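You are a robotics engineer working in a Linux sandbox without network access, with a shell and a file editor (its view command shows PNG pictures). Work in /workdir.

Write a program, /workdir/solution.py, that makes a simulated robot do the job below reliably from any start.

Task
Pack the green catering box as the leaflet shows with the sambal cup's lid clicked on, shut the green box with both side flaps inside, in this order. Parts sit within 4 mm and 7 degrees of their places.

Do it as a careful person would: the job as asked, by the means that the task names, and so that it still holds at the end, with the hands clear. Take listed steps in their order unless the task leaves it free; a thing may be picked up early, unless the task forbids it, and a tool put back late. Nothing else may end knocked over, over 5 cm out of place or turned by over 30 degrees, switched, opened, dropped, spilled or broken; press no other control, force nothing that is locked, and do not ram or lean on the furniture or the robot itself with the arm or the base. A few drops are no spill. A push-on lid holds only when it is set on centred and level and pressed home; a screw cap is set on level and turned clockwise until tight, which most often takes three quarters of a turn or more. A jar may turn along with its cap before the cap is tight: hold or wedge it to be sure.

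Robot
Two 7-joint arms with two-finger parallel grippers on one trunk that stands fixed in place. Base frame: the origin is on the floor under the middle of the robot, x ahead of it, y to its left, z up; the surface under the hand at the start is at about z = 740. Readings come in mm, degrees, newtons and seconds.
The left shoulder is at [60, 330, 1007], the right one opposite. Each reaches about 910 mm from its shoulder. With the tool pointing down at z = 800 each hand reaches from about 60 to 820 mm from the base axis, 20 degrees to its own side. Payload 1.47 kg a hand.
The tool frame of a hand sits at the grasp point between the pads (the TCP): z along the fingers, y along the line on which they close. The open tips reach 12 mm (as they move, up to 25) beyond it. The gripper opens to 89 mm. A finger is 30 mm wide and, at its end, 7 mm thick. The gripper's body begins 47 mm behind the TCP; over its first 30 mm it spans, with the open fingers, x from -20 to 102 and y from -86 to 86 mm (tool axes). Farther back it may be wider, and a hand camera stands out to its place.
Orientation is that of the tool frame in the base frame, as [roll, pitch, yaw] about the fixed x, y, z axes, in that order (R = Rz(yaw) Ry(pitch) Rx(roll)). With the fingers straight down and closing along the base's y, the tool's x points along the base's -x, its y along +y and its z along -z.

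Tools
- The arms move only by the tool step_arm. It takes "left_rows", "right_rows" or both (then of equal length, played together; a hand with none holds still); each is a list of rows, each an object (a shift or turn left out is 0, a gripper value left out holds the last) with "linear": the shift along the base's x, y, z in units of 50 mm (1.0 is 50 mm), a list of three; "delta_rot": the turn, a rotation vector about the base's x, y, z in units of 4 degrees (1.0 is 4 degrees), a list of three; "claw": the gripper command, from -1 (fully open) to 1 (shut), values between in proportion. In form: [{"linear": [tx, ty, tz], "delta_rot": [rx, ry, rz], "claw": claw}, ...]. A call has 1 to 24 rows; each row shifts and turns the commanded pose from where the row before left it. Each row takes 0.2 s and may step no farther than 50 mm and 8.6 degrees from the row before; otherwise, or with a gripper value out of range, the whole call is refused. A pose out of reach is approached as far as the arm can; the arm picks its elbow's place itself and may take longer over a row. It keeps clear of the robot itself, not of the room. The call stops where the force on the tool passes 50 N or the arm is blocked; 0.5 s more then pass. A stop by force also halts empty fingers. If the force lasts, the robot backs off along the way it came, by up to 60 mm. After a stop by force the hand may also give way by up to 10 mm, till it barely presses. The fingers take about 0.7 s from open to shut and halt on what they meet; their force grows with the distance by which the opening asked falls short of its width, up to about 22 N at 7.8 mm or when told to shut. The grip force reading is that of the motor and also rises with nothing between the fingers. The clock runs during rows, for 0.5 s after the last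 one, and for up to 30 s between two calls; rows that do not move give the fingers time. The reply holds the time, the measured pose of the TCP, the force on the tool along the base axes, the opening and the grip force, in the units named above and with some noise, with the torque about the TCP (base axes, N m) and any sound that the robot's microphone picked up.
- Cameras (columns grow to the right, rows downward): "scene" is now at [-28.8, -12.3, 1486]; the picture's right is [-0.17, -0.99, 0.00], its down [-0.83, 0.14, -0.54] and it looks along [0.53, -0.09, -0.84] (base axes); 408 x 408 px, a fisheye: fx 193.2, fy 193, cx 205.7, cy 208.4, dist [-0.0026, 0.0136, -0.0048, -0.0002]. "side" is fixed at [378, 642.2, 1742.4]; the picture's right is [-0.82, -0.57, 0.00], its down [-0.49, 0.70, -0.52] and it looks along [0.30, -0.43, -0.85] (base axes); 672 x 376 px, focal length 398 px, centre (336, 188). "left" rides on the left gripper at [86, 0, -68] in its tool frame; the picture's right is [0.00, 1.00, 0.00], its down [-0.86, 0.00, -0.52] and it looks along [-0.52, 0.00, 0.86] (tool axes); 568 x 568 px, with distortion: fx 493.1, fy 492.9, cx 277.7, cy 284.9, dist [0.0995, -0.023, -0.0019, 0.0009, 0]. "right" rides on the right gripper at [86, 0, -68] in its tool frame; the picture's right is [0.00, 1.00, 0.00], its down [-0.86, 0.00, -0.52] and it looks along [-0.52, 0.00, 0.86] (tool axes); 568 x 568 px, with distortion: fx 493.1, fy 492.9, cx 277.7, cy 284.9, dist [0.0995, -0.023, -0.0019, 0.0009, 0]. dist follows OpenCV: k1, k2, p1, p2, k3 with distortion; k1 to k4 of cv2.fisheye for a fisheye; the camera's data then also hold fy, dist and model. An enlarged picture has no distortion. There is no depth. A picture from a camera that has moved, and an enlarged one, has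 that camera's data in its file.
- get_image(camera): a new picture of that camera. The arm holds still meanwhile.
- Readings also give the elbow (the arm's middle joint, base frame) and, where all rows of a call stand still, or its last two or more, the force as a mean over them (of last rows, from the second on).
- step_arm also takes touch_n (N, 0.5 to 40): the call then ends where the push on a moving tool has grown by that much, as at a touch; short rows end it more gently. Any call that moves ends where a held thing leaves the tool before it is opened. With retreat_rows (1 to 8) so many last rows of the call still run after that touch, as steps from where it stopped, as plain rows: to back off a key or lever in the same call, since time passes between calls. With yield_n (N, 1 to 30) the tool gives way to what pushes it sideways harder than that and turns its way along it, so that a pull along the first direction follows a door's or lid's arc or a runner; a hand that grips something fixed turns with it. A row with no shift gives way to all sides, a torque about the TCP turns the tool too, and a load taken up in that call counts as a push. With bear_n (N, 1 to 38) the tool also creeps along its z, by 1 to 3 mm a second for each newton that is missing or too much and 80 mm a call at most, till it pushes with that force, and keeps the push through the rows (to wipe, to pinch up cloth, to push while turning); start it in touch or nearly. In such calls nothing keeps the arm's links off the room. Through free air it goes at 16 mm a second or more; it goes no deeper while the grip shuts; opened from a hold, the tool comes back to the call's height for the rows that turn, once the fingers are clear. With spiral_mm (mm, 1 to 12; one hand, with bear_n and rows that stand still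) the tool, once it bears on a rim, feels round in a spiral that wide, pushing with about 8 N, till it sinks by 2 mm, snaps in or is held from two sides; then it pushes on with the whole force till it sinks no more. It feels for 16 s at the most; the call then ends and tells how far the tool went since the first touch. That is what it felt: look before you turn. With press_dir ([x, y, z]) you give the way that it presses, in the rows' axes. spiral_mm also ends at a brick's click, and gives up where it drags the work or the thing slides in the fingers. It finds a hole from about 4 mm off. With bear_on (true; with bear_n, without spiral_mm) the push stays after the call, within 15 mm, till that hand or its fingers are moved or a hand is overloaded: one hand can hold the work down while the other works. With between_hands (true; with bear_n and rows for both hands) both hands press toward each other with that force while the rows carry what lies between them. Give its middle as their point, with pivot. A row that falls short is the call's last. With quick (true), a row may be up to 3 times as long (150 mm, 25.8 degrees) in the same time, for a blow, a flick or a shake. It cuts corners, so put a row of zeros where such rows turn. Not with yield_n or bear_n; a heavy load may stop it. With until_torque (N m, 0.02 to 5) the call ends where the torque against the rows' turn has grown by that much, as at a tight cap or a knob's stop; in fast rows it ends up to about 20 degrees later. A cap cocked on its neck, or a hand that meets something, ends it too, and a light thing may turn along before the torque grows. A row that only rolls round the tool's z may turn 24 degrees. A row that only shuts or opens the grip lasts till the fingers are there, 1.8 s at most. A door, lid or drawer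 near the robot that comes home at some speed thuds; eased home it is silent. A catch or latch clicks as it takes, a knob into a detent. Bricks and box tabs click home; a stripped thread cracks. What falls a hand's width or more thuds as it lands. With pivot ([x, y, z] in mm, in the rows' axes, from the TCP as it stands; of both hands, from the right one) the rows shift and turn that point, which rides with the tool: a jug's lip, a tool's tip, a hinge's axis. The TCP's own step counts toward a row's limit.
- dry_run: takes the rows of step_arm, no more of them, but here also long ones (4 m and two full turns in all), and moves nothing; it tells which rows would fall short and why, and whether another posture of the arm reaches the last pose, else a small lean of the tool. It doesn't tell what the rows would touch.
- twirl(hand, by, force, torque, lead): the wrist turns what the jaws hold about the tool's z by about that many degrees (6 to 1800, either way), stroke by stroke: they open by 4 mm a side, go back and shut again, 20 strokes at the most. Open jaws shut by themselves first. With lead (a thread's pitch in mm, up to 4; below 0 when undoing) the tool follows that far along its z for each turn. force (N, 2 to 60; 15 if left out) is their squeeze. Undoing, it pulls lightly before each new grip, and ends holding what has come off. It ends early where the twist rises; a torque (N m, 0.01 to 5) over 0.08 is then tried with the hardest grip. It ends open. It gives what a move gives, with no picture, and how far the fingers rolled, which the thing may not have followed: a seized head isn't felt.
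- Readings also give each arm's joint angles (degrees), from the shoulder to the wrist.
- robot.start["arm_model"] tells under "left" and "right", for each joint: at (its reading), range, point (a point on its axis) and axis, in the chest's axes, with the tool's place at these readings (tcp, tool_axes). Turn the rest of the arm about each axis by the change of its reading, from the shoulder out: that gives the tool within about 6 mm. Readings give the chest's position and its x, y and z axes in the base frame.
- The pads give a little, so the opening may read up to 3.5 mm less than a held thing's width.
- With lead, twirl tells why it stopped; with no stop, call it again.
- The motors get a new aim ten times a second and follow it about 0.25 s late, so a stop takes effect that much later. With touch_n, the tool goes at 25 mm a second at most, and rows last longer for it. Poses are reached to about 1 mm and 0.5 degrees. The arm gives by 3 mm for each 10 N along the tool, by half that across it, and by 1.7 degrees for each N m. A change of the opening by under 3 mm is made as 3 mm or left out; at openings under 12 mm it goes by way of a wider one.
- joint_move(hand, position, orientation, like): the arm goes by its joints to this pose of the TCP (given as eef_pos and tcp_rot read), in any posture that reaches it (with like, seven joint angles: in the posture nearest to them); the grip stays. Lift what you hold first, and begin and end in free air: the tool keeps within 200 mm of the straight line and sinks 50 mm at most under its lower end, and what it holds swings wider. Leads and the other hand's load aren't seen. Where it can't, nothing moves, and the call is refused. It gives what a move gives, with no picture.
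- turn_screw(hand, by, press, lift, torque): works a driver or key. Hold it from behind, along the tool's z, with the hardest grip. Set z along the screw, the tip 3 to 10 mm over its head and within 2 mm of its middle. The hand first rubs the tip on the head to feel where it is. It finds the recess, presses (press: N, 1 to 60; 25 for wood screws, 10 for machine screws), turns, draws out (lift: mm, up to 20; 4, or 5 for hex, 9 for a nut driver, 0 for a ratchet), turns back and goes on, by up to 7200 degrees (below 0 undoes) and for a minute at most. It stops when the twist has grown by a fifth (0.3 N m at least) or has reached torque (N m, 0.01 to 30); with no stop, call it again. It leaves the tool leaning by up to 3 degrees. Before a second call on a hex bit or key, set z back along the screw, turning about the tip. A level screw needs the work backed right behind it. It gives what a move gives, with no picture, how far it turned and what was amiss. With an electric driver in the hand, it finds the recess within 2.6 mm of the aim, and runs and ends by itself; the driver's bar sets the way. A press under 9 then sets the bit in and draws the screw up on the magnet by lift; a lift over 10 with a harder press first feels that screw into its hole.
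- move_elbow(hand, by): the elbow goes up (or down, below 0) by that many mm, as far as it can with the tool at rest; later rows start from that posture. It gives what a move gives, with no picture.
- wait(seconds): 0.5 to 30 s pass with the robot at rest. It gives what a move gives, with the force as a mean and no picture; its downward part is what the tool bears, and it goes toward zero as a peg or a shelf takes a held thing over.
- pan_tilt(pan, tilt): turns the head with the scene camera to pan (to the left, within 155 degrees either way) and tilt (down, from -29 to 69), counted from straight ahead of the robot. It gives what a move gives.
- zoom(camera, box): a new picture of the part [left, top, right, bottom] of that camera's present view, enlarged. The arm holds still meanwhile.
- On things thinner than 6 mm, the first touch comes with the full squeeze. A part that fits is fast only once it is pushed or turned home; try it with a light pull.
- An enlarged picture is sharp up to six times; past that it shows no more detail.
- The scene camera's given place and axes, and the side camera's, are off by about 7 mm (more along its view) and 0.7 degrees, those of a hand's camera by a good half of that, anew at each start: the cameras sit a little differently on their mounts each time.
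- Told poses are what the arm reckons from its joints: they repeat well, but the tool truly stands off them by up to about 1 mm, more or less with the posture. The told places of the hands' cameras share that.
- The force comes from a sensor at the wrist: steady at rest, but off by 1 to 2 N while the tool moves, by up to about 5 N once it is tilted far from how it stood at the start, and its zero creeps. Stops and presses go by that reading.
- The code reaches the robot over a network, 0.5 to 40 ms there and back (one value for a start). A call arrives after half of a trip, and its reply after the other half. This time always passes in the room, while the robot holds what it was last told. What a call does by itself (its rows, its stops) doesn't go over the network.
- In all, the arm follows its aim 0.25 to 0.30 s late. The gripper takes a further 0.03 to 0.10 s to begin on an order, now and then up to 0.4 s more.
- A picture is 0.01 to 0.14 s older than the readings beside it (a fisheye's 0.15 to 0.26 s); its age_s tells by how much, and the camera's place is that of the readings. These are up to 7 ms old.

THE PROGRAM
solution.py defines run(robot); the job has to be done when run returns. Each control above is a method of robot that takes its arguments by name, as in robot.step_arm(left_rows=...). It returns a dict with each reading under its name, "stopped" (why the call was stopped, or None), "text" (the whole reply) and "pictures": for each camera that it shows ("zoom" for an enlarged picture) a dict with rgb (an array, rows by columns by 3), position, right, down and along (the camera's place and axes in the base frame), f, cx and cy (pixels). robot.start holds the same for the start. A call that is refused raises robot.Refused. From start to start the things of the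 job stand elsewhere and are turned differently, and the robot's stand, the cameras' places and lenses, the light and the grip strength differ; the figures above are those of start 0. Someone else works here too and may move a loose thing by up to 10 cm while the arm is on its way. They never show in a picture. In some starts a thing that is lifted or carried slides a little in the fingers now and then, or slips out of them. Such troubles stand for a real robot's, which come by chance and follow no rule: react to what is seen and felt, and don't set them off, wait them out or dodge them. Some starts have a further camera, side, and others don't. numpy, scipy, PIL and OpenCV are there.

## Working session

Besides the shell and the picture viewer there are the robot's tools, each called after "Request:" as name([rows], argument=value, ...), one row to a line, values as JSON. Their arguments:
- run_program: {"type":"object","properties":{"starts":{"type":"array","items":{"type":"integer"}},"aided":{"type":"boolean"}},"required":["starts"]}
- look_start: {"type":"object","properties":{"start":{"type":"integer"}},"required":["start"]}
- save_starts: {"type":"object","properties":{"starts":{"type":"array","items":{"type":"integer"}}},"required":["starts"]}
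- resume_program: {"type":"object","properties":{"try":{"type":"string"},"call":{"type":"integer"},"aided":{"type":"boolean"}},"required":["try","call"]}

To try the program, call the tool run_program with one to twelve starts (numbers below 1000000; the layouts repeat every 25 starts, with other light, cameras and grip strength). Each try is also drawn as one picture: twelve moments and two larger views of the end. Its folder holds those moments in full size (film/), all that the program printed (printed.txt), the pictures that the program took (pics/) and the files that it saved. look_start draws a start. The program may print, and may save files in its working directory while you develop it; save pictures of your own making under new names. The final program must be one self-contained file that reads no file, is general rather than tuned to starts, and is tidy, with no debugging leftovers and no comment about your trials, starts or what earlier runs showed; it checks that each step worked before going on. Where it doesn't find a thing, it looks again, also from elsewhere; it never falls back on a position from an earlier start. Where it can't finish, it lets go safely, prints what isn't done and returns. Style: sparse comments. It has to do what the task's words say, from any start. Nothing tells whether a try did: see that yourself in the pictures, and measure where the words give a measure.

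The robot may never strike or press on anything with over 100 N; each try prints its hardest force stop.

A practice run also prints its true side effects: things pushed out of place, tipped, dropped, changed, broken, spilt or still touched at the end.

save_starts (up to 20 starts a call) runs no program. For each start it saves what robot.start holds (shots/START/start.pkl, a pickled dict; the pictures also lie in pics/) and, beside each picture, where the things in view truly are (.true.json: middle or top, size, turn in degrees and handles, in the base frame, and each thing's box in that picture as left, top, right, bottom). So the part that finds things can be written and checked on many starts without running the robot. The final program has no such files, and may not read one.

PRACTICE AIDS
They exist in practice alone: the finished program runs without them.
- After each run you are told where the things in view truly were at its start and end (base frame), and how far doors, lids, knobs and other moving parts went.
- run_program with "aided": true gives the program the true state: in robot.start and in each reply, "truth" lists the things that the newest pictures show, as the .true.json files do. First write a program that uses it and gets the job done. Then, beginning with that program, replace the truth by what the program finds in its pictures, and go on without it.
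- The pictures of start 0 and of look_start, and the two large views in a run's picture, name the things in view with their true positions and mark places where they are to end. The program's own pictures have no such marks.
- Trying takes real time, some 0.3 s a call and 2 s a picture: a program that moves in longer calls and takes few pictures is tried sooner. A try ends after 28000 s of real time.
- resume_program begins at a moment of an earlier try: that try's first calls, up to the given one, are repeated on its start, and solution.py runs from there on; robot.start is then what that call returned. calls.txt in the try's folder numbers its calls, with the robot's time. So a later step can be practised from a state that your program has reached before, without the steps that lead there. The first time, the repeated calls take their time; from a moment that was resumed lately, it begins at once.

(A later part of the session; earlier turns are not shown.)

```bash
cd /workdir; wc -l src/*.py; cat dev.sh mk.sh; ls dev runs | head -120
```

```text
  170 src/a_geom.py
  163 src/b_arm.py
  181 src/c_things.py
  240 src/d_sight.py
  155 src/e_eyes.py
  185 src/f_plan.py
  526 src/g_job.py
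 1620 total
#!/bin/bash
cd /workdir; cat src/*.py dev/wrap.py "$@" > solution.py; python3 -m py_compile solution.py
#!/bin/bash
cd /workdir; cat "$@" > solution.py; python3 -m py_compile solution.py
dev:
c4.py
c5.py
c6.py
cal1.py
cal2.py
cal3.py
cam.py
collect.py
dv.py
e1.py
e2.py
e3.py
e4.py
e4lib.py
ed.py
env.py
h1.py
k1.py
kin.py
l1.py
lay.py
lay25.py
lib0.py
n1.py
p1.py
p2.py
p3.py
p4.py
p5.py
p6.py
p7.py
plan_test.py
r1.py
r2.py
r3.py
res.py
s1.py
s2.py
shape.py
shape2.py
t1.py
truth.py
v1.py
v2.py
v3.py
v4.py
v5.py
v7.py
v8.py
wrap.py
x1.py
x2.py
x3.py
x4.py
x5.py

runs:
003_start0
004_start0
005_start7
006_start7
007_start7
008_start7
009_start7
010_start7
011_start10
012_start3
013_start3
014_start7
015_start7
016_start1
016_start14
016_start4
017_start0
017_start10
017_start15
017_start17
017_start18
017_start2
017_start5
017_start8
018_start1
018_start11
018_start6
019_start6
020_start6
021_start1
021_start11
021_start2
021_start6
022_start1
022_start11
022_start6
023_start11
023_start12
023_start4
023_start6
024_start0
024_start1
024_start10
024_start2
024_start3
024_start4
024_start5
024_start7
024_start8
024_start9
025_start1
026_start1
027_start1
028_start1
029_start10
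030_start10
031_start10
032_start0
032_start1
032_start2
032_start3
032_start4
```

```bash
cd /workdir; cat src/a_geom.py src/b_arm.py
```

```text
"""Packs the green catering box as its leaflet shows, and shuts it. Units: mm, degrees, newtons."""
import collections
import copy
import functools
import itertools
import re

import cv2
import numpy as np
from scipy.spatial.transform import Rotation

TABLE = 740.0
NEAREST_WALL = -500.0
OPEN = 88.9


class Trouble(Exception):
    """A step did not go as it should."""


# ---------------------------------------------------------------- geometry

def shift(x=0.0, y=0.0, z=0.0):
    pose = np.eye(4)
    pose[:3, 3] = x, y, z
    return pose


def spin(vector):
    pose = np.eye(4)
    pose[:3, :3] = Rotation.from_rotvec(vector, degrees=True).as_matrix()
    return pose


def rx(angle):
    return spin([angle, 0, 0])


def ry(angle):
    return spin([0, angle, 0])


def rz(angle):
    return spin([0, 0, angle])


def inv(pose):
    return np.linalg.inv(pose)


def apply(pose, points):
    return np.asarray(points, float) @ pose[:3, :3].T + pose[:3, 3]


def norm(v):
    return np.linalg.norm(v, axis=-1)


def unit(v):
    return v / np.maximum(norm(v)[..., None], 1e-9)


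def apart(a, b):
    return norm(a[:3, 3] - b[:3, 3])


def wrap(angle):
    return (angle + 180) % 360 - 180


def bearing(v):
    return np.degrees(np.arctan2(v[..., 1], v[..., 0]))


def yaw_of(pose):
    return bearing(pose[:3, 0])


def tilt_of(pose):
    return np.degrees(np.arccos(np.clip(pose[2, 2], -1, 1)))


def level(pose):
    return shift(*pose[:3, 3]) @ rz(yaw_of(pose))


def turn_between(a, b):
    return Rotation.from_matrix(b[..., :3, :3] @ np.swapaxes(a[..., :3, :3], -1, -2)).as_rotvec(degrees=True)


def downward(heading, lean=0.0):
    """Fingers down and camera toward heading, the wrist leaning back from it."""
    return rz(heading) @ ry(-lean) @ rx(180)


def block(xs, ys, zs, pose=np.eye(4)):
    """An oriented block, as its middle's pose and its half sizes."""
    span = np.array([xs, ys, zs], float)
    return pose @ shift(*span.mean(1)), np.abs(span[:, 1] - span[:, 0]) / 2


def carried(pose, blocks):
    return [(pose @ middle, half) for middle, half in blocks]


def stacked(blocks):
    return np.array([middle for middle, _ in blocks]), np.array([half for _, half in blocks])


def clearance(some, others, beyond=80.0):
    """The least gap between two sets of blocks, by separating axes; below zero where they overlap."""
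    if not some or not others:
        return beyond
    (a, half_a), (b, half_b) = stacked(some), stacked(others)
    apart = a[:, None, :3, 3] - b[:, :3, 3]
    outside = np.maximum(np.abs(np.einsum('nmi,mij->nmj', apart, b[:, :3, :3])) - half_b, 0)
    i, j = np.nonzero(norm(outside) - norm(half_a)[:, None] < beyond)
    if not len(i):
        return beyond
    a, b = a[i, :3, :3].transpose(0, 2, 1), b[j, :3, :3].transpose(0, 2, 1)
    axes = np.concatenate([a, b, np.cross(a[:, :, None], b[:, None]).reshape(-1, 9, 3)], 1)
    spans = np.concatenate([a * half_a[i, :, None], b * half_b[j, :, None], apart[i, j, None]], 1)
    reach = np.abs(unit(axes) @ spans.transpose(0, 2, 1))
    gap = np.where(norm(axes) > 1e-3, reach[..., 6] - reach[..., :6].sum(-1), -1e3)
    return min(beyond, gap.max(1).min())


def hidden(blocks, points, eye):
    """Which points are covered by the blocks, seen from eye."""
    if not blocks:
        return np.zeros(len(points), bool)
    middles, half = stacked(blocks)
    local = (np.vstack([eye, points]) - middles[:, None, :3, 3]) @ middles[:, :3, :3]
    start, half = local[:, :1], half[:, None]
    ray = local[:, 1:] - start + 1e-9
    a, b = (-half - start) / ray, (half - start) / ray
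    enter, leave = np.minimum(a, b).max(-1), np.maximum(a, b).min(-1)
    return ((enter < leave) & (leave > 0) & (enter < 1 - 3 / norm(points - eye))).any(0)


# ---------------------------------------------------------------- the gripper, in its tool frame

MOUNT = shift(86, 0, -68) @ ry(-31.2) @ rz(90)


def tip(width):
    """How far the finger tips reach beyond the TCP."""
    return np.sqrt(55 ** 2 - (width / 2 - 9) ** 2) - 29.9


def finger_blocks(width):
    y, z = width / 2, tip(width)
    knuckle = np.interp(width, [0, 27, OPEN], [50, 64, 86])
    parts = []
    for s in (1, -1):
        parts += [block((-15, 15), (s * y, s * (y + 7)), (z - 40, z)),
                  block((-9, 9), (s * (y + 6), s * (y + 14)), (z - 42, z - 10)),
                  block((-11, 11), (s * (y + 2), s * (y + 17.5)), (z - 54, z - 40)),
                  block((-11, 11), (s * (y + 2), s * (y + 17.5 + knuckle) / 2), (-45, z - 52)),
                  block((-11, 11), (0, s * knuckle), (-85, np.interp(width, [0, OPEN], [-36, -45])))]
    return parts


BODY = [block((-28, 28), (-52, 52), (-85, -47)), block((-38, 38), (-52, 52), (-155, -85)),
        block((-58, -30), (-16, 16), (-120, -82)), block((30, 111), (-22, 22), (-102, -62)),
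        block((-48, 48), (-48, 48), (-290, -155))]


def hand_blocks(width):
    return finger_blocks(width) + BODY


# ---------------------------------------------------------------- the arms

Load = collections.namedtuple('Load', 'name pose shape origin')


class Arm:
    def __init__(self, rig, name):
        self.rig, self.name = rig, name
        self.side = 1 if name == 'left' else -1
        model, chest = rig.state['arm_model'][name], np.array(rig.state['chest position'])
        self.zero, self.limits = np.array(model['at']), np.array(model['range'])
        self.pivots, self.axes = np.array(model['point']) + chest, unit(np.array(model['axis']))
        self.tool = shift(*(model['tcp'] + chest))
        self.tool[:3, :3] = np.array(model['tool_axes']).T
        self.mount = self.told_mount = inv(self.pose) @ camera_pose(rig.state['pictures'][name])
        self.grey = np.full(3, 128, np.float32)
        self.rest = viewpoint([430, 0, 790], 590, 90 * self.side, -44)
        self.other = self.load = None

    def read(self, key):
        return np.array(self.rig.state[f'{self.name}_{key}'], float)

    @property
    def pose(self):
        pose = shift(*self.read('eef_pos'))
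        pose[:3, :3] = Rotation.from_euler('xyz', self.read('tcp_rot'), degrees=True).as_matrix()
        return pose

    @property
    def width(self):
        return float(self.read('grip_width'))

    @property
    def force(self):
        return self.read('contact_force')

    @property
    def burden(self):
        return carried(self.load.pose, self.load.shape) if self.load else []

    def azimuth(self, point):
        return bearing(np.asarray(point)[..., :2] - self.pivots[0, :2])

    def twist(self, pose):
        """The camera's heading, counted from the way the arm points."""
        return wrap(bearing(pose[..., :3, 1]) + 90 - self.azimuth(pose[..., :3, 3]))

    def forward(self, joints):
        """The tool's poses, and a point on each joint's axis and its direction."""
        turn, offset = np.eye(3)[None], np.zeros((len(joints), 3))
        points, axes = [], []
        for angle, pivot, axis in zip((joints - self.zero).T, self.pivots, self.axes):
            points.append(turn @ pivot + offset)
            axes.append(np.broadcast_to(turn @ axis, offset.shape))
            turn = turn @ Rotation.from_rotvec(np.outer(angle, axis), degrees=True).as_matrix()
            offset = points[-1] - turn @ pivot
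        poses = np.tile(np.eye(4), (len(joints), 1, 1))
        poses[:, :3, :3], poses[:, :3, 3] = turn, offset
        return poses @ self.tool, np.stack(points, 1), np.stack(axes, 1)

    def off_wall(self, poses, points):
        """How far the arm and the hand stay from the wall on the right."""
        hand = poses[:, 1] @ np.array([(111, 0, -80, 1), (0, 70, -60, 1), (0, -70, -60, 1)]).T - 10
        return np.hstack([points[:, 2:, 1] - (90, 90, 75, 75, 60), hand]).min(1) - self.rig.wall

    def converge(self, joints, poses, rounds, swivel=False):
        """Moves joint angles by the least that reaches the poses; the third joint only if it may swivel."""
        for _ in range(rounds):
            reached, points, axes = self.forward(joints)
            error = np.hstack([(poses - reached)[:, :3, 3], 250 * np.radians(turn_between(reached, poses))])
            jac = np.concatenate([np.cross(axes, reached[:, None, :3, 3] - points), 250 * axes], -1)
            jac[:, 2] *= swivel
            step = np.linalg.solve(jac.transpose(0, 2, 1) @ jac + 100 * np.eye(6), error[..., None])
            step = np.degrees(jac @ step)[..., 0]
            joints = joints + step * np.minimum(1, 25 / (np.abs(step).max(1, keepdims=True) + 1e-9))
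            joints[:, 3] = np.maximum(joints[:, 3], 30)
        return joints, points, norm(error)

    def solve(self, poses, spare=0.0):
        """Joint angles with the elbow up, and whether each pose is within easy reach."""
        poses = np.asarray(poses).reshape(-1, 4, 4)
        joints = np.tile([0.0, 10, 0, 100, 0, 70, 0], (len(poses), 1))
        joints[:, 0], joints[:, 6] = -self.side * self.azimuth(poses[:, :3, 3]), self.side * self.twist(poses)
        joints, points, error = self.converge(joints, poses, 18)
        room = np.c_[joints - self.limits[:, 0] - 6, self.limits[:, 1] - joints - 6, 159 - joints[:, 3],
                     joints[:, 3] - 32, joints[:, 5] - 9, self.off_wall(poses, points) / 2 + 2]
        return joints, (error < 1) & (room.min(1) > spare)

    def steady_rows(self, poses):
        """How many of the poses the arm can follow before its elbow has drifted aside."""
        joints = self.read('joint angles')[None]
        for row, pose in enumerate(poses):
            joints = self.converge(joints, pose[None], 3, swivel=True)[0]
            if abs(joints[0, 2]) > 22:
                return max(row, 1)
        return len(poses)

    def glide(self, a, b, share):
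        """Poses between a and b that keep the wrist off its stop."""
        heading = [self.twist(p) + self.azimuth(p[:3, 3]) for p in (a, b)]
        first = rz(-heading[0]) @ a
        tilt = turn_between(first, rz(-heading[1]) @ b)
        poses = np.array([rz(heading[0] + s * (heading[1] - heading[0])) @ spin(s * tilt) @ first for s in share])
        poses[:, :3, 3] = a[:3, 3] + np.outer(share, b[:3, 3] - a[:3, 3])
        return poses

    def path(self, stops, step=40.0, turn=8.0):
        """One pose a row, from the first stop through the others, resting for a row at each corner."""
        poses = [stops[0]]
        for a, b in zip(stops, stops[1:]):
            probe = self.glide(a, b, np.linspace(0, 1, 5))
            angle = norm(turn_between(probe[:-1], probe[1:])).max() * 4
            rows = max(1, int(np.ceil(max(norm(b[:3, 3] - a[:3, 3]) / step, angle / turn))))
            poses += [*self.glide(a, b, np.arange(1, rows + 1) / rows), b]
        return np.array(poses[:-1])

    def grip(self, width):
        self.rig.call('step_arm', **{f'{self.name}_rows': [{'claw': float(np.clip(1 - 2 * width / OPEN, -1, 1))}]})

    def swing(self, pose, joints):
        """Goes to a pose in free air by the joints."""
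        angles = Rotation.from_matrix(pose[:3, :3]).as_euler('xyz', degrees=True)
        return self.rig.call('joint_move', hand=self.name, position=pose[:3, 3].tolist(), orientation=angles.tolist(),
                             like=joints.tolist())['stopped']


class Rig:
    def __init__(self, robot):
        self.robot, self.state, self.heard, self.wall = robot, dict(robot.start), '', NEAREST_WALL
        self.arms = self.left, self.right = Arm(self, 'left'), Arm(self, 'right')
        self.left.other, self.right.other, self.rows_played = self.right, self.left, 0

    def call(self, tool, **arguments):
        try:
            reply = getattr(self.robot, tool)(**arguments)
        except self.robot.Refused as refusal:
            raise Trouble(f'{tool} was refused: {refusal}')
        self.state.update(reply)
        self.heard += str(reply.get('heard', ''))
        return reply

    def play(self, paths, **options):
        """Runs the arms' paths together; returns why they stopped early, if they did."""
        count = max(len(poses) for poses in paths.values()) - 1
        rows = {}
        for arm, poses in paths.items():
            steps = zip(np.diff(poses[:, :3, 3], axis=0) / 50, turn_between(poses[:-1], poses[1:]) / 4)
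            rows[f'{arm.name}_rows'] = [{'linear': s.tolist(), 'delta_rot': t.tolist()} for s, t in steps]
            rows[f'{arm.name}_rows'] += [{}] * (count + 1 - len(poses))
        for first in range(0, count, 24):
            reply = self.call('step_arm', **{key: some[first:first + 24] for key, some in rows.items()}, **options)
            if reply['stopped']:
                row = re.search(r'row (\d+)', reply['stopped'])
                self.rows_played = first + (int(row[1]) if row else 0)
                return reply['stopped']
        return None


def viewpoint(target, distance, heading, slant=0.0):
    """The tool pose whose camera faces target: from straight above, or slanted toward heading."""
    return shift(*target) @ rz(heading) @ ry(-slant) @ rz(-90) @ rx(180) @ shift(z=-distance) @ inv(MOUNT)
```

```bash
cd /workdir; cat src/c_things.py src/d_sight.py
```

```text
# ---------------------------------------------------------------- the things, each with its origin in the middle of its base

RIM = (105.5, 69.1, 56.7)
FOOT = (95, 62.8)
LID = (101.9, 139.5)
LID_AT_REST = 105.0
HALF_SHUT = 48.0
FOLDED = 98.0
FLAP = [(0, 22.5), (18, 20), (26, 12), (47.5, 15), (47.5, 73), (0, 136)]
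DIVIDERS = [((-23.7, -58), (-23.7, 58)), ((-23.7, 8.2), (86, 8.2)), ((-86, -23.6), (-23.7, -23.6)),
            ((26.3, -58), (26.3, 8.2)), ((59, -58), (59, 8.2))]
EDGES = [(-86.7, -58.8), (86.7, -58.8), (86.7, 58.8), (-86.7, 58.8)]
WALLS = [(a, b, 19.3) for a, b in DIVIDERS] + [(a, b, 25.5) for a, b in zip(EDGES, EDGES[1:] + EDGES[:1])]
SIZE = {'box': (211, 138, 57), 'liner': (176, 120, 26), 'rice': (54, 75, 40), 'drumstick': (98, 42, 32), 'cup': (40, 40, 30),
        'cap': (45, 45, 10), 'tofu': (27, 56, 29), 'tempeh': (21, 57, 32), 'cucumber': (55, 26, 25)}
PLACE = {'liner': ('box', (0, 0, 1)), 'rice': ('liner', (-55.8, 17.7, 3)), 'drumstick': ('liner', (30.9, 33.5, 3)),
         'cup': ('liner', (0.4, -24.5, 3)), 'cap': ('cup', (0, 0, 23)), 'tofu': ('liner', (42.4, -25, 3)),
         'tempeh': ('liner', (72.8, -25, 3)), 'cucumber': ('liner', (-55.6, -40.8, 3))}
ORDER = ('liner', 'drumstick', 'rice', 'cup', 'cap', 'tofu', 'tempeh', 'cucumber')
THINGS = ('box',) + ORDER
ROUND = ('cup', 'cap')
FOODS = ('rice', 'drumstick', 'tofu', 'tempeh', 'cucumber')


def middle(name, pose):
    return apply(pose, (0, 0, SIZE[name][2] / 2))


def lid_frame(angle):
    """In the box's frame; the lid runs along -y from its hinge, and is shut at 0."""
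    return shift(0, *RIM[1:]) @ rx(-angle)


def flap_frame(side, angle, fold):
    return lid_frame(angle) @ shift(side * LID[0]) @ ry(side * fold)


def box_blocks(angle, *folds):
    parts = [block((-FOOT[0], FOOT[0]), (-FOOT[1], FOOT[1]), (0, 1)),
             block((-LID[0], LID[0]), (-LID[1], 0), (-0.5, 0.5), lid_frame(angle))]
    for side, fold in zip((-1, 1), folds):
        flap = flap_frame(side, angle, fold)
        parts += [block((-1, 0), (-66, 66), (0, 58), rz(90 - 90 * side) @ shift(FOOT[0]) @ ry(10.9)),
                  block((-1, 0), (-101, 101), (0, 57.4), rz(90 * side) @ shift(FOOT[1]) @ ry(7)),
                  block((0, side * 47.5), (-78, -13), (-0.5, 0.5), flap),
                  block((0, side * 24), (-115, -78), (-0.5, 0.5), flap)]
    return parts


def solid(name):
    x, y, z = np.array(SIZE[name]) / (2, 2, 1)
    if name == 'liner':
        return [block((-x, x), (-y, y), (0, 3))] + [
            block((min(a[0], b[0]) - 1, max(a[0], b[0]) + 1), (min(a[1], b[1]) - 1, max(a[1], b[1]) + 1), (0, top))
            for a, b, top in WALLS]
    if name in ROUND:
        return [block((-0.96 * x, 0.96 * x), (-0.4 * x, 0.4 * x), (0, z), rz(a)) for a in (0, 45, 90, 135)]
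    if name == 'drumstick':
        return [block((-x + 3, 2), (-y + 2, y - 2), (0, z - 3)), block((2, x), (-11, 11), (3, z - 6))]
    return [block((-x + 1, x - 1), (-y + 1, y - 1), (0, z - 2))]


def alike(name):
    """The turns about the vertical that leave a thing looking the same."""
    step = 30 if name in ROUND else 360 if name in ('box', 'liner', 'drumstick') else 180
    return np.array([rz(angle) for angle in range(0, 360, step)])


class Scene:
    """Where the things are believed to be, and the angles of the box's lid and flaps."""

    def __init__(self):
        self.at, self.trodden, self.dishes = {}, [], []
        self.hinges, self.clicked = np.array([LID_AT_REST, 0, 0]), False

    def after(self, name, pose):
        """The scene as it would be with a thing at another pose."""
        then = copy.deepcopy(self)
        then.move(name, pose)
        return then

    def shape(self, name):
        return box_blocks(*self.hinges) if name == 'box' else solid(name)

    def blocks(self, *without):
        return [b for name, pose in self.at.items() if name not in without for b in carried(pose, self.shape(name))]

    def obstacles(self, *without):
        """The things, the table, the trunk, and what lies behind the things, where the leaflet and the bottle stand."""
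        room = [block((0, 1200), (-900, 900), (TABLE - 50, TABLE)), block((-200, 150), (-200, 200), (0, 1600))]
        for y in range(-600, 601, 200):
            back = max([780] + [spot[0] + 50 for spot in self.trodden if abs(spot[1] - y) < 220])
            room.append(block((0, 200), (-100, 100), (0, 310), shift(back, y, TABLE) @ ry(30)))
        return self.blocks(*without) + room

    def inside(self, name):
        if name == 'box' or not {'box', name} <= self.at.keys():
            return False
        return (np.abs(middle(name, inv(self.at['box']) @ self.at[name])[:2]) < RIM[:2]).all()

    def contents(self):
        return [name for name in ORDER if self.inside(name)]

    def move(self, name, pose):
        if name == 'box':
            self.at.update({rider: pose @ inv(self.at[name]) @ self.at[rider] for rider in self.contents()})
        if name == 'cap' and self.clicked:
            self.at['cup'] = pose @ inv(shift(*PLACE['cap'][1]))
        self.at[name] = pose
        self.trodden.append(pose[:2, 3])

    def target(self, name):
        parent, spot = PLACE[name]
        base = self.target('cup') if name == 'cap' and self.clicked else self.at[parent]
        return shift(*base[:3, 3]) @ rz(yaw_of(self.at['box' if parent == 'box' else 'liner'])) @ shift(*spot)

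    def error(self, name):
        """How far a thing is from its place, in mm and in degrees."""
        pose, target = self.at[name], self.target(name)
        turn = tilt_of(pose) if name in ROUND else norm(turn_between(pose @ alike(name), target)).min()
        return np.array([norm(middle(name, pose) - middle(name, target)), turn])

    def offset(self, name):
        """The shift that brings a thing to its place, counted half from the liner and half from the box."""
        ideal = self.after('liner', self.target('liner'))
        return ((self.target(name) + ideal.target(name)) / 2 - self.at[name])[:2, 3]

    def packed(self, name):
        if name == 'cap' or name == 'cup' and self.clicked:
            return self.clicked
        return self.inside(name) and (self.error(name) < (10, 12)).all()


# ---------------------------------------------------------------- how each thing is held

def pinch(point, heading, lean, width, depth=0.0, roll=0.0):
    """The tool's pose when the pads' lowest corner reaches depth past point."""
    corner = np.interp(abs(lean), [0, 20], [15.5, 5])
    ahead = np.sign(lean) * (15.5 * np.cos(np.radians(lean)) - corner)
    above = 15.5 * abs(np.sin(np.radians(lean))) - depth
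    return shift(*point) @ rz(heading) @ rx(roll) @ shift(ahead, 0, above) @ downward(0, lean) @ shift(z=-tip(width))


Grip = collections.namedtuple('Grip', 'width approach squeeze release drop')
GRIP = {'box': Grip(0.4, 24, 0, 14, shift(0, 0, 0.5)),
        'liner': Grip(2, 18, 0, 12, shift(0, 0, 0.5)),
        'rice': Grip(52, 72, 50, 57, shift(0, 1, 8)),
        'drumstick': Grip(39, 60, 36.5, 43, shift(1, -2, 14) @ rz(-2)),
        'cup': Grip(39.6, 60, 36, 45, shift(-0.8, 0, 0.5)),
        'cap': Grip(44.6, 62, 37, 49, shift(0, 0, 0.5)),
        'tofu': Grip(23, 44, 22.5, 28, shift(0, 0, 10)),
        'tempeh': Grip(20, 40, 17.5, 23.5, shift(0, 0, 10)),
        'cucumber': Grip(24.8, 44, 22.5, 28, shift(0, 1.5, 14))}
LEANS = (0, 12, 20, 26, 32, 38, -12, -20)
HOVER = 72.0


@functools.cache
def grasps(name):
    """Ways to hold a thing, as the tool's poses in the thing's frame, and how much each is disliked."""
    if name == 'box':
        ways = [((s * 101.5, -10, 35), h, 0, 11 * s * np.sign(h)) for s in (1, -1) for h in (-90, 90)]
        ways += [((x, -66.5, 35), h, 0, 7 if h == 0 else -7) for x in (0, -45, 45) for h in (0, 180)]
    elif name == 'liner':
        ways = [((0, 8.2, 7), h, 0, 0) for h in (0, 180)]
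        ways += [((x, y, 7), h, 0, 0) for x, y in ((-23.7, 31), (26.3, -22), (59, -22)) for h in (90, -90)]
    elif name == 'drumstick':
        ways = [((-20, 0, 14.3), h, 5, 19 if h == 0 else -19) for h in (0, 180)]
    else:
        height = {'rice': 17, 'cup': 15, 'cap': 1.5, 'tofu': 14.5, 'tempeh': 19, 'cucumber': 11.5}[name]
        headings = range(0, 360, 30) if name in ROUND else (0, 180) if name == 'cucumber' else (90, -90)
        ways = [((0, 0, height), h, 0, 0) for h in headings]
    poses = [pinch(point, h, lean, GRIP[name].width, depth, roll) for point, h, depth, roll in ways for lean in LEANS]
    return np.array(poses), np.array([abs(lean) + 12 * (lean < 0) + 0.1 * norm(w[0][:2]) for w in ways for lean in LEANS])


def fork(side, angle, fold, width=3.5, back=0.0):
    """The tool's pose, in the box's frame, when the fingers straddle a flap from above."""
    return flap_frame(side, angle, fold) @ shift(30 * side, -74 - back) @ rx(-90) @ rz(90 + 90 * side) @ shift(z=-tip(width))


# ---------------------------------------------------------------- what the things look like

# Ranges of log(red/green), log(green/blue) and log(green), all counted from the table's grey.
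RED = [(0.5, 2.0), (-0.1, 0.35), (-2.2, 0.3)]
GLARING_RED = [(0.2, 0.5), (-0.08, 0.1), (-0.3, 0.7)]
DARK = [(-0.3, 0.3), (-0.3, 0.3), (-5, -0.75)]
TONES = {'fingers': [DARK], 'liner': [DARK], 'cap': [RED, GLARING_RED], 'cup': [RED, GLARING_RED],
         'box': [[(0.035, 0.17), (0.085, 0.32), (-1.3, 0.7)], [(-0.9, -0.15), (0.05, 0.5), (-2.2, 0.1)]],
         'rice': [[(0.015, 0.07), (0.03, 0.10), (-1.1, 0.65)]],
         'drumstick': [[(0.33, 0.6), (0.42, 1.0), (-1.6, 0.2)]],
         'tofu': [[(0.17, 0.31), (0.6, 1.2), (-1.2, 0.5)]],
         'tempeh': [[(0.27, 0.5), (0.2, 0.58), (-1.9, -0.1)]],
         'cucumber': [[(-0.5, -0.14), (0.3, 0.95), (-1.6, 0.4)]]}


def corners(xs, ys, zs):
    return np.array(list(itertools.product(xs, ys, zs)), float)


def ring(radius, height, count=40):
    angle = np.linspace(0, 2 * np.pi, count, endpoint=False)
    return np.c_[radius * np.cos(angle), radius * np.sin(angle), np.full(count, height)]


def pillow(half, powers):
    """A superellipsoid."""
    grid = np.stack(np.meshgrid(*[np.linspace(-1, 1, 9)] * 3), -1).reshape(-1, 3)
    rays = grid[np.abs(grid).max(1) == 1]
    lo, hi = np.zeros(len(rays)), np.ones(len(rays))
    for _ in range(20):
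        scale = (lo + hi) / 2
        inside = (np.abs(rays * scale[:, None]) ** np.asarray(powers)).sum(1) < 1
        lo, hi = np.where(inside, scale, lo), np.where(inside, hi, scale)
    return rays * lo[:, None] * half + (0, 0, half[2])


def drumstick(sections):
    rings = [ring(1, 0, 20)[:, [2, 0, 1]] * (0, wide, high) + (x, 0, z) for x, z, wide, high in sections]
    return [np.vstack(rings[a:b + 1]) for a, b in ((0, 5), (5, 6), (6, 7), (7, 8), (8, 11))]


SECTIONS = [(-48.7, 15.3, 2.7, 2.8), (-46, 15.2, 10, 8), (-40, 15, 16, 12), (-31, 14.7, 19.2, 14.4),
            (-20, 14.3, 20.8, 15.9), (-5, 13.8, 17.3, 13.4), (10, 12.5, 11.8, 10.8), (22, 11.1, 8.6, 7.7),
            (32, 9.9, 8.4, 8.3), (40, 9, 11.4, 10.1), (46, 8.2, 9.4, 8.3), (48.2, 7.9, 3, 3)]
FORMS = {'liner': [corners((-87.7, 87.7), (-59.8, 59.8), (0, 25.5))],
         'rice': [pillow((27.1, 37.4, 19.1), (4.1, 4.6, 4.5))],
         'tofu': [pillow((13.1, 27.5, 14.2), (7.1, 7.4, 5.6))],
         'tempeh': [pillow((10.2, 27.7, 16.1), (7.9, 8.8, 7.5))],
         'cucumber': [pillow((27, 12.5, 12.5), (3, 3, 3))],
         'drumstick': drumstick(SECTIONS),
         'cup': [ring(18.1, 30), ring(18.3, 21)],
         'cap': [np.vstack([ring(21.7, 0), ring(22.3, 9.3)])]}


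def box_form(angle, *folds):
    parts = [np.vstack([corners((-RIM[0], RIM[0]), (-RIM[1], RIM[1]), RIM[2:]),
                        corners((-FOOT[0], FOOT[0]), (-FOOT[1], FOOT[1]), (0,))]),
             apply(lid_frame(angle), corners((-LID[0], LID[0]), (-LID[1], 0), (0,)))]
    for side, fold in zip((-1, 1), folds):
        flap = apply(flap_frame(side, angle, fold), [(side * u, -s, 0) for u, s in FLAP])
        parts += [flap[[0, 1, 4, 5]], flap[1:5]]
    return parts


def wall_form(eye):
    """The faces of the liner's dividers, and the inner ones of its sides, that are turned to the eye."""
    faces = []
    for a, b, top in WALLS:
        normal = unit(np.subtract(b, a))[::-1] * (-1, 1)
        ahead = (eye[:2] - a) @ normal
        if (abs(ahead) if (a, b) in DIVIDERS else ahead) > 0.15 * eye[2]:
            faces.append(np.array([(*(end + np.sign(ahead) * normal), z) for end in (a, b) for z in (4.2, top)]))
    return faces


def pad_form(width):
    y, z = width / 2, tip(width)
    return [part for s in (1, -1) for part in (
        corners((-15, 15), (s * (y + 1.7), s * (y + 8)), (z - 45, z - 0.8)),
        corners((-13.9, 13.9), (s * y, s * (y + 2)), (z - 45, z - 1.4)))]


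# ---------------------------------------------------------------- pictures

def camera_pose(picture):
    pose = shift(*picture['position'])
    pose[:3, :3] = np.array([picture['right'], picture['down'], picture['along']]).T
    return pose


def likeness(tone, rgb):
    """How well colours, white balanced, agree with a tone."""
    r, g, b = np.moveaxis(np.log(np.maximum(rgb, 0) + 0.03), -1, 0)
    found = np.stack([r - g, g - b, g], -1)
    best = 0
    for lo, hi in np.transpose(TONES[tone], (0, 2, 1)):
        miss = np.maximum(np.maximum(lo - found, found - hi), 0) / np.minimum(0.2 * (hi - lo), (0.15, 0.15, 0.2))
        best = np.maximum(best, np.exp(-(miss ** 2).sum(-1)))
    return best


def contrast(a, b):
    """The difference between colours, with more weight on hue than on brightness."""
    return norm((a - b) @ np.array([[0.33, 2, 0], [0.34, -2, 2], [0.33, 0, -2]], np.float32))


class View:
    def __init__(self, arm, picture):
        self.arm, self.width, self.load, self.picture = arm, arm.width, arm.load, picture
        self.near = carried(arm.other.pose, hand_blocks(arm.other.width) + arm.other.burden)
        self.raw = cv2.GaussianBlur(np.asarray(picture['rgb'], np.float32), (0, 0), 0.8)
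        self.tool = camera_pose(picture) @ inv(arm.told_mount)

    @property
    def camera(self):
        return self.tool @ self.arm.mount

    def project(self, points, camera=None):
        local = apply(inv(self.camera if camera is None else camera), points)
        x, y = np.moveaxis(np.clip(local[..., :2] / np.maximum(local[..., 2:], 1), -1.2, 1.2), -1, 0)
        p = self.picture
        k1, k2, p1, p2, k3 = p.get('dist', np.zeros(5))
        r = x * x + y * y
        gain = 1 + r * (k1 + r * (k2 + r * k3))
        return np.stack([p['cx'] + p['f'] * (x * gain + 2 * p1 * x * y + p2 * (r + 2 * x * x)),
                         p['cy'] + p.get('fy', p['f']) * (y * gain + 2 * p2 * x * y + p1 * (r + 2 * y * y))], -1)

    def framed(self, pixels, border=4):
        return ((pixels > border) & (pixels < np.array(self.raw.shape[1::-1]) - 1 - border)).all(-1)

    def colour(self, pixels):
        flat = pixels.reshape(len(pixels), -1, 2).astype(np.float32)
        found = cv2.remap(self.raw, flat, None, cv2.INTER_LINEAR, borderMode=cv2.BORDER_REPLICATE)
        return found.reshape(*pixels.shape[:-1], 3) / self.arm.grey

    def fingers(self):
        return [(middle, half + 1.5) for middle, half in carried(self.tool, finger_blocks(self.width))]

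    def outline(self, parts, spacing, camera=None, common=False):
        """Spots round convex parts, or round what they have in common: each between two points, with its normal."""
        local = apply(inv(self.camera if camera is None else camera), np.vstack(parts))
        flat = self.picture['f'] * local[:, :2] / np.maximum(local[:, 2:], 15)
        spots, fences = [], []
        for first, part in zip(np.cumsum([0] + [len(p) for p in parts]), parts):
            a = first + cv2.convexHull(flat[first:first + len(part)].astype(np.float32), returnPoints=False).ravel()
            b = np.roll(a, -1)
            length = norm(flat[b] - flat[a]) + 1e-9
            normal = unit(flat[b] - flat[a])[:, ::-1] * (1, -1)
            along = np.arange(spacing / 2, length.sum(), spacing)
            edge = np.searchsorted(np.cumsum(length), along)
            share = 1 - (np.cumsum(length)[edge] - along) / length[edge]
            edge_on = cv2.contourArea(flat[a].astype(np.float32)) < length.sum()
            spots.append(np.c_[a[edge], b[edge], share, normal[edge]][:0 if edge_on else None])
            fences.append((normal, (normal * flat[a]).sum(1)))
        spots = np.vstack(spots)
        a, b, share, normal = spots[:, 0].astype(int), spots[:, 1].astype(int), spots[:, 2:3], spots[:, 3:]
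        probe = flat[a] + share * (flat[b] - flat[a]) + (-0.5 if common else 1.5) * normal
        outside = np.array([(probe @ n.T > offset).any(1) for n, offset in fences])
        free = ~outside.any(0) if common else outside.all(0)
        depth = np.maximum(local[:, 2:], 15)
        share = share * depth[a] / (share * depth[a] + (1 - share) * depth[b])
        return a[free], b[free], share[free], normal[free]

    def edges(self, tone, pixels, normals, reach):
        """At each pixel along the normals: how sure it is that the thing ends there, and where exactly."""
        steps = np.arange(-reach - 5, reach + 5.5)
        line = pixels[:, None] + steps[:, None] * normals[:, None]
        aside = 1.2 * normals[:, None, ::-1] * (1, -1)
        rgb = sum(self.colour(line + k * aside) for k in (-1, 0, 1)) / 3
        if tone == 'walls':  # darker than the level faces above and below them
            light = np.log(rgb.mean(-1) + 0.05)
            slope, faint = np.maximum(light[:, 2:] - light[:, :-2], 0), 0.08
            fitting = likeness('liner', rgb[:, 2:-8]) * likeness('liner', rgb[:, 7:-3] / 2)
        else:
            slope, like = contrast(rgb[:, 2:], rgb[:, :-2]), likeness(tone, rgb)
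            faint, fitting = 0.012 + 0.03 * rgb[:, 5:-5, 1], like[:, 2:-8] * (1 - 0.75 * like[:, 8:-2] * (tone != 'rice'))
        here, before, after = slope[:, 4:-4], slope[:, 3:-5], slope[:, 5:-3]
        sharp = np.maximum(here - (slope[:, :-8] + slope[:, 8:]) / 2, here / 5) * ((here >= before) & (here > after))
        sure = sharp / (sharp + faint) * (0.12 + fitting)
        return sure, steps[5:-5] + np.clip((after - before) / (4 * here - 2 * before - 2 * after + 1e-9), -1, 1)


def best_guess(slope, profiles, pull, reach):
    """Of many trial steps, the one that brings most of the outline onto edges."""
    blurred = cv2.GaussianBlur(np.pad(profiles, ((0, 0), (4, 4))), (0, 1), reach / 10 + 0.5)
    spread = np.linalg.cholesky(np.linalg.inv(slope.T @ slope / len(slope) / (0.45 * reach) ** 2 + pull))
    dice, step = np.random.default_rng(0), np.zeros(len(pull))
    for scale in (1, 0.35):
        trials = np.vstack([step, step + scale * dice.normal(size=(600, len(step))) @ spread.T])
        column = np.clip(np.rint(trials @ slope.T) + reach + 4, 0, 2 * reach + 8).astype(int)
        step = trials[blurred[np.arange(len(slope)), column].sum(1).argmax()]
    return step


def adjust(terms, start, spread, reaches):
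    """Finds the values for which outlines lie on the pictures' edges.

    Each term is (view, tone, covering blocks, model), where model(values) gives the camera's pose and the parts.
    Returns the values, how well the outlines agree with the edges (0 to 1), and the most that a view shows of one."""
    values, pull = np.array(start, float), np.diag(1 / np.square(spread))
    for reach in reaches:
        found, shown = [], 0.0
        for view, tone, cover, model in terms:
            camera, parts = model(values)
            if not parts:
                continue
            a, b, share, normals = view.outline(parts, 5, camera, common=tone == 'cup')

            def spots(form):
                points = np.vstack(form)
                return points[a] + share * (points[b] - points[a])

            pixels = view.project(spots(parts), camera)
            seen = view.framed(pixels) & ~hidden(cover, spots(parts), camera[:3, 3])
            if seen.any():
                shown = max(shown, seen.mean())
                a, b, share, normals, pixels = a[seen], b[seen], share[seen], normals[seen], pixels[seen]
                varied = [model(values + 0.02 * step) for step in np.eye(len(values))]
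                slope = np.array([((view.project(spots(p), c) - pixels) * normals).sum(1) / 0.02 for c, p in varied])
                found.append((slope.T, *view.edges(tone, pixels, normals, reach)))
        if not found:
            return values, 0.0, 0.0
        slope, profiles, places = (np.vstack(part) for part in zip(*found))
        step = best_guess(slope, profiles, pull, reach) if reach > 5 else np.zeros(len(values))
        width = max(3, 0.4 * reach)
        best = (profiles * np.exp(-0.7 * ((places - (slope @ step)[:, None]) / width) ** 2)).argmax(1)
        miss, sure = places[np.arange(len(best)), best], profiles[np.arange(len(best)), best]
        for scale in np.geomspace(width, width / 3, 5):
            weight = 2.7 * sure / (1 + ((miss - slope @ step) / scale) ** 2) ** 2 / width ** 2
            step = np.linalg.solve((slope.T * weight) @ slope + pull, slope.T @ (weight * miss) - pull @ (values - start))
        values += step
    agreement = np.minimum(sure / 0.5, 1) * np.exp(-((miss - slope @ step) / 2.5) ** 2)
    return values, agreement.sum() / max(len(miss), 25), shown


def nudged(pose, values):
    """A pose shifted along and turned about its own axes."""
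    return pose @ shift(*values[:3]) @ spin(values[3:6])
```

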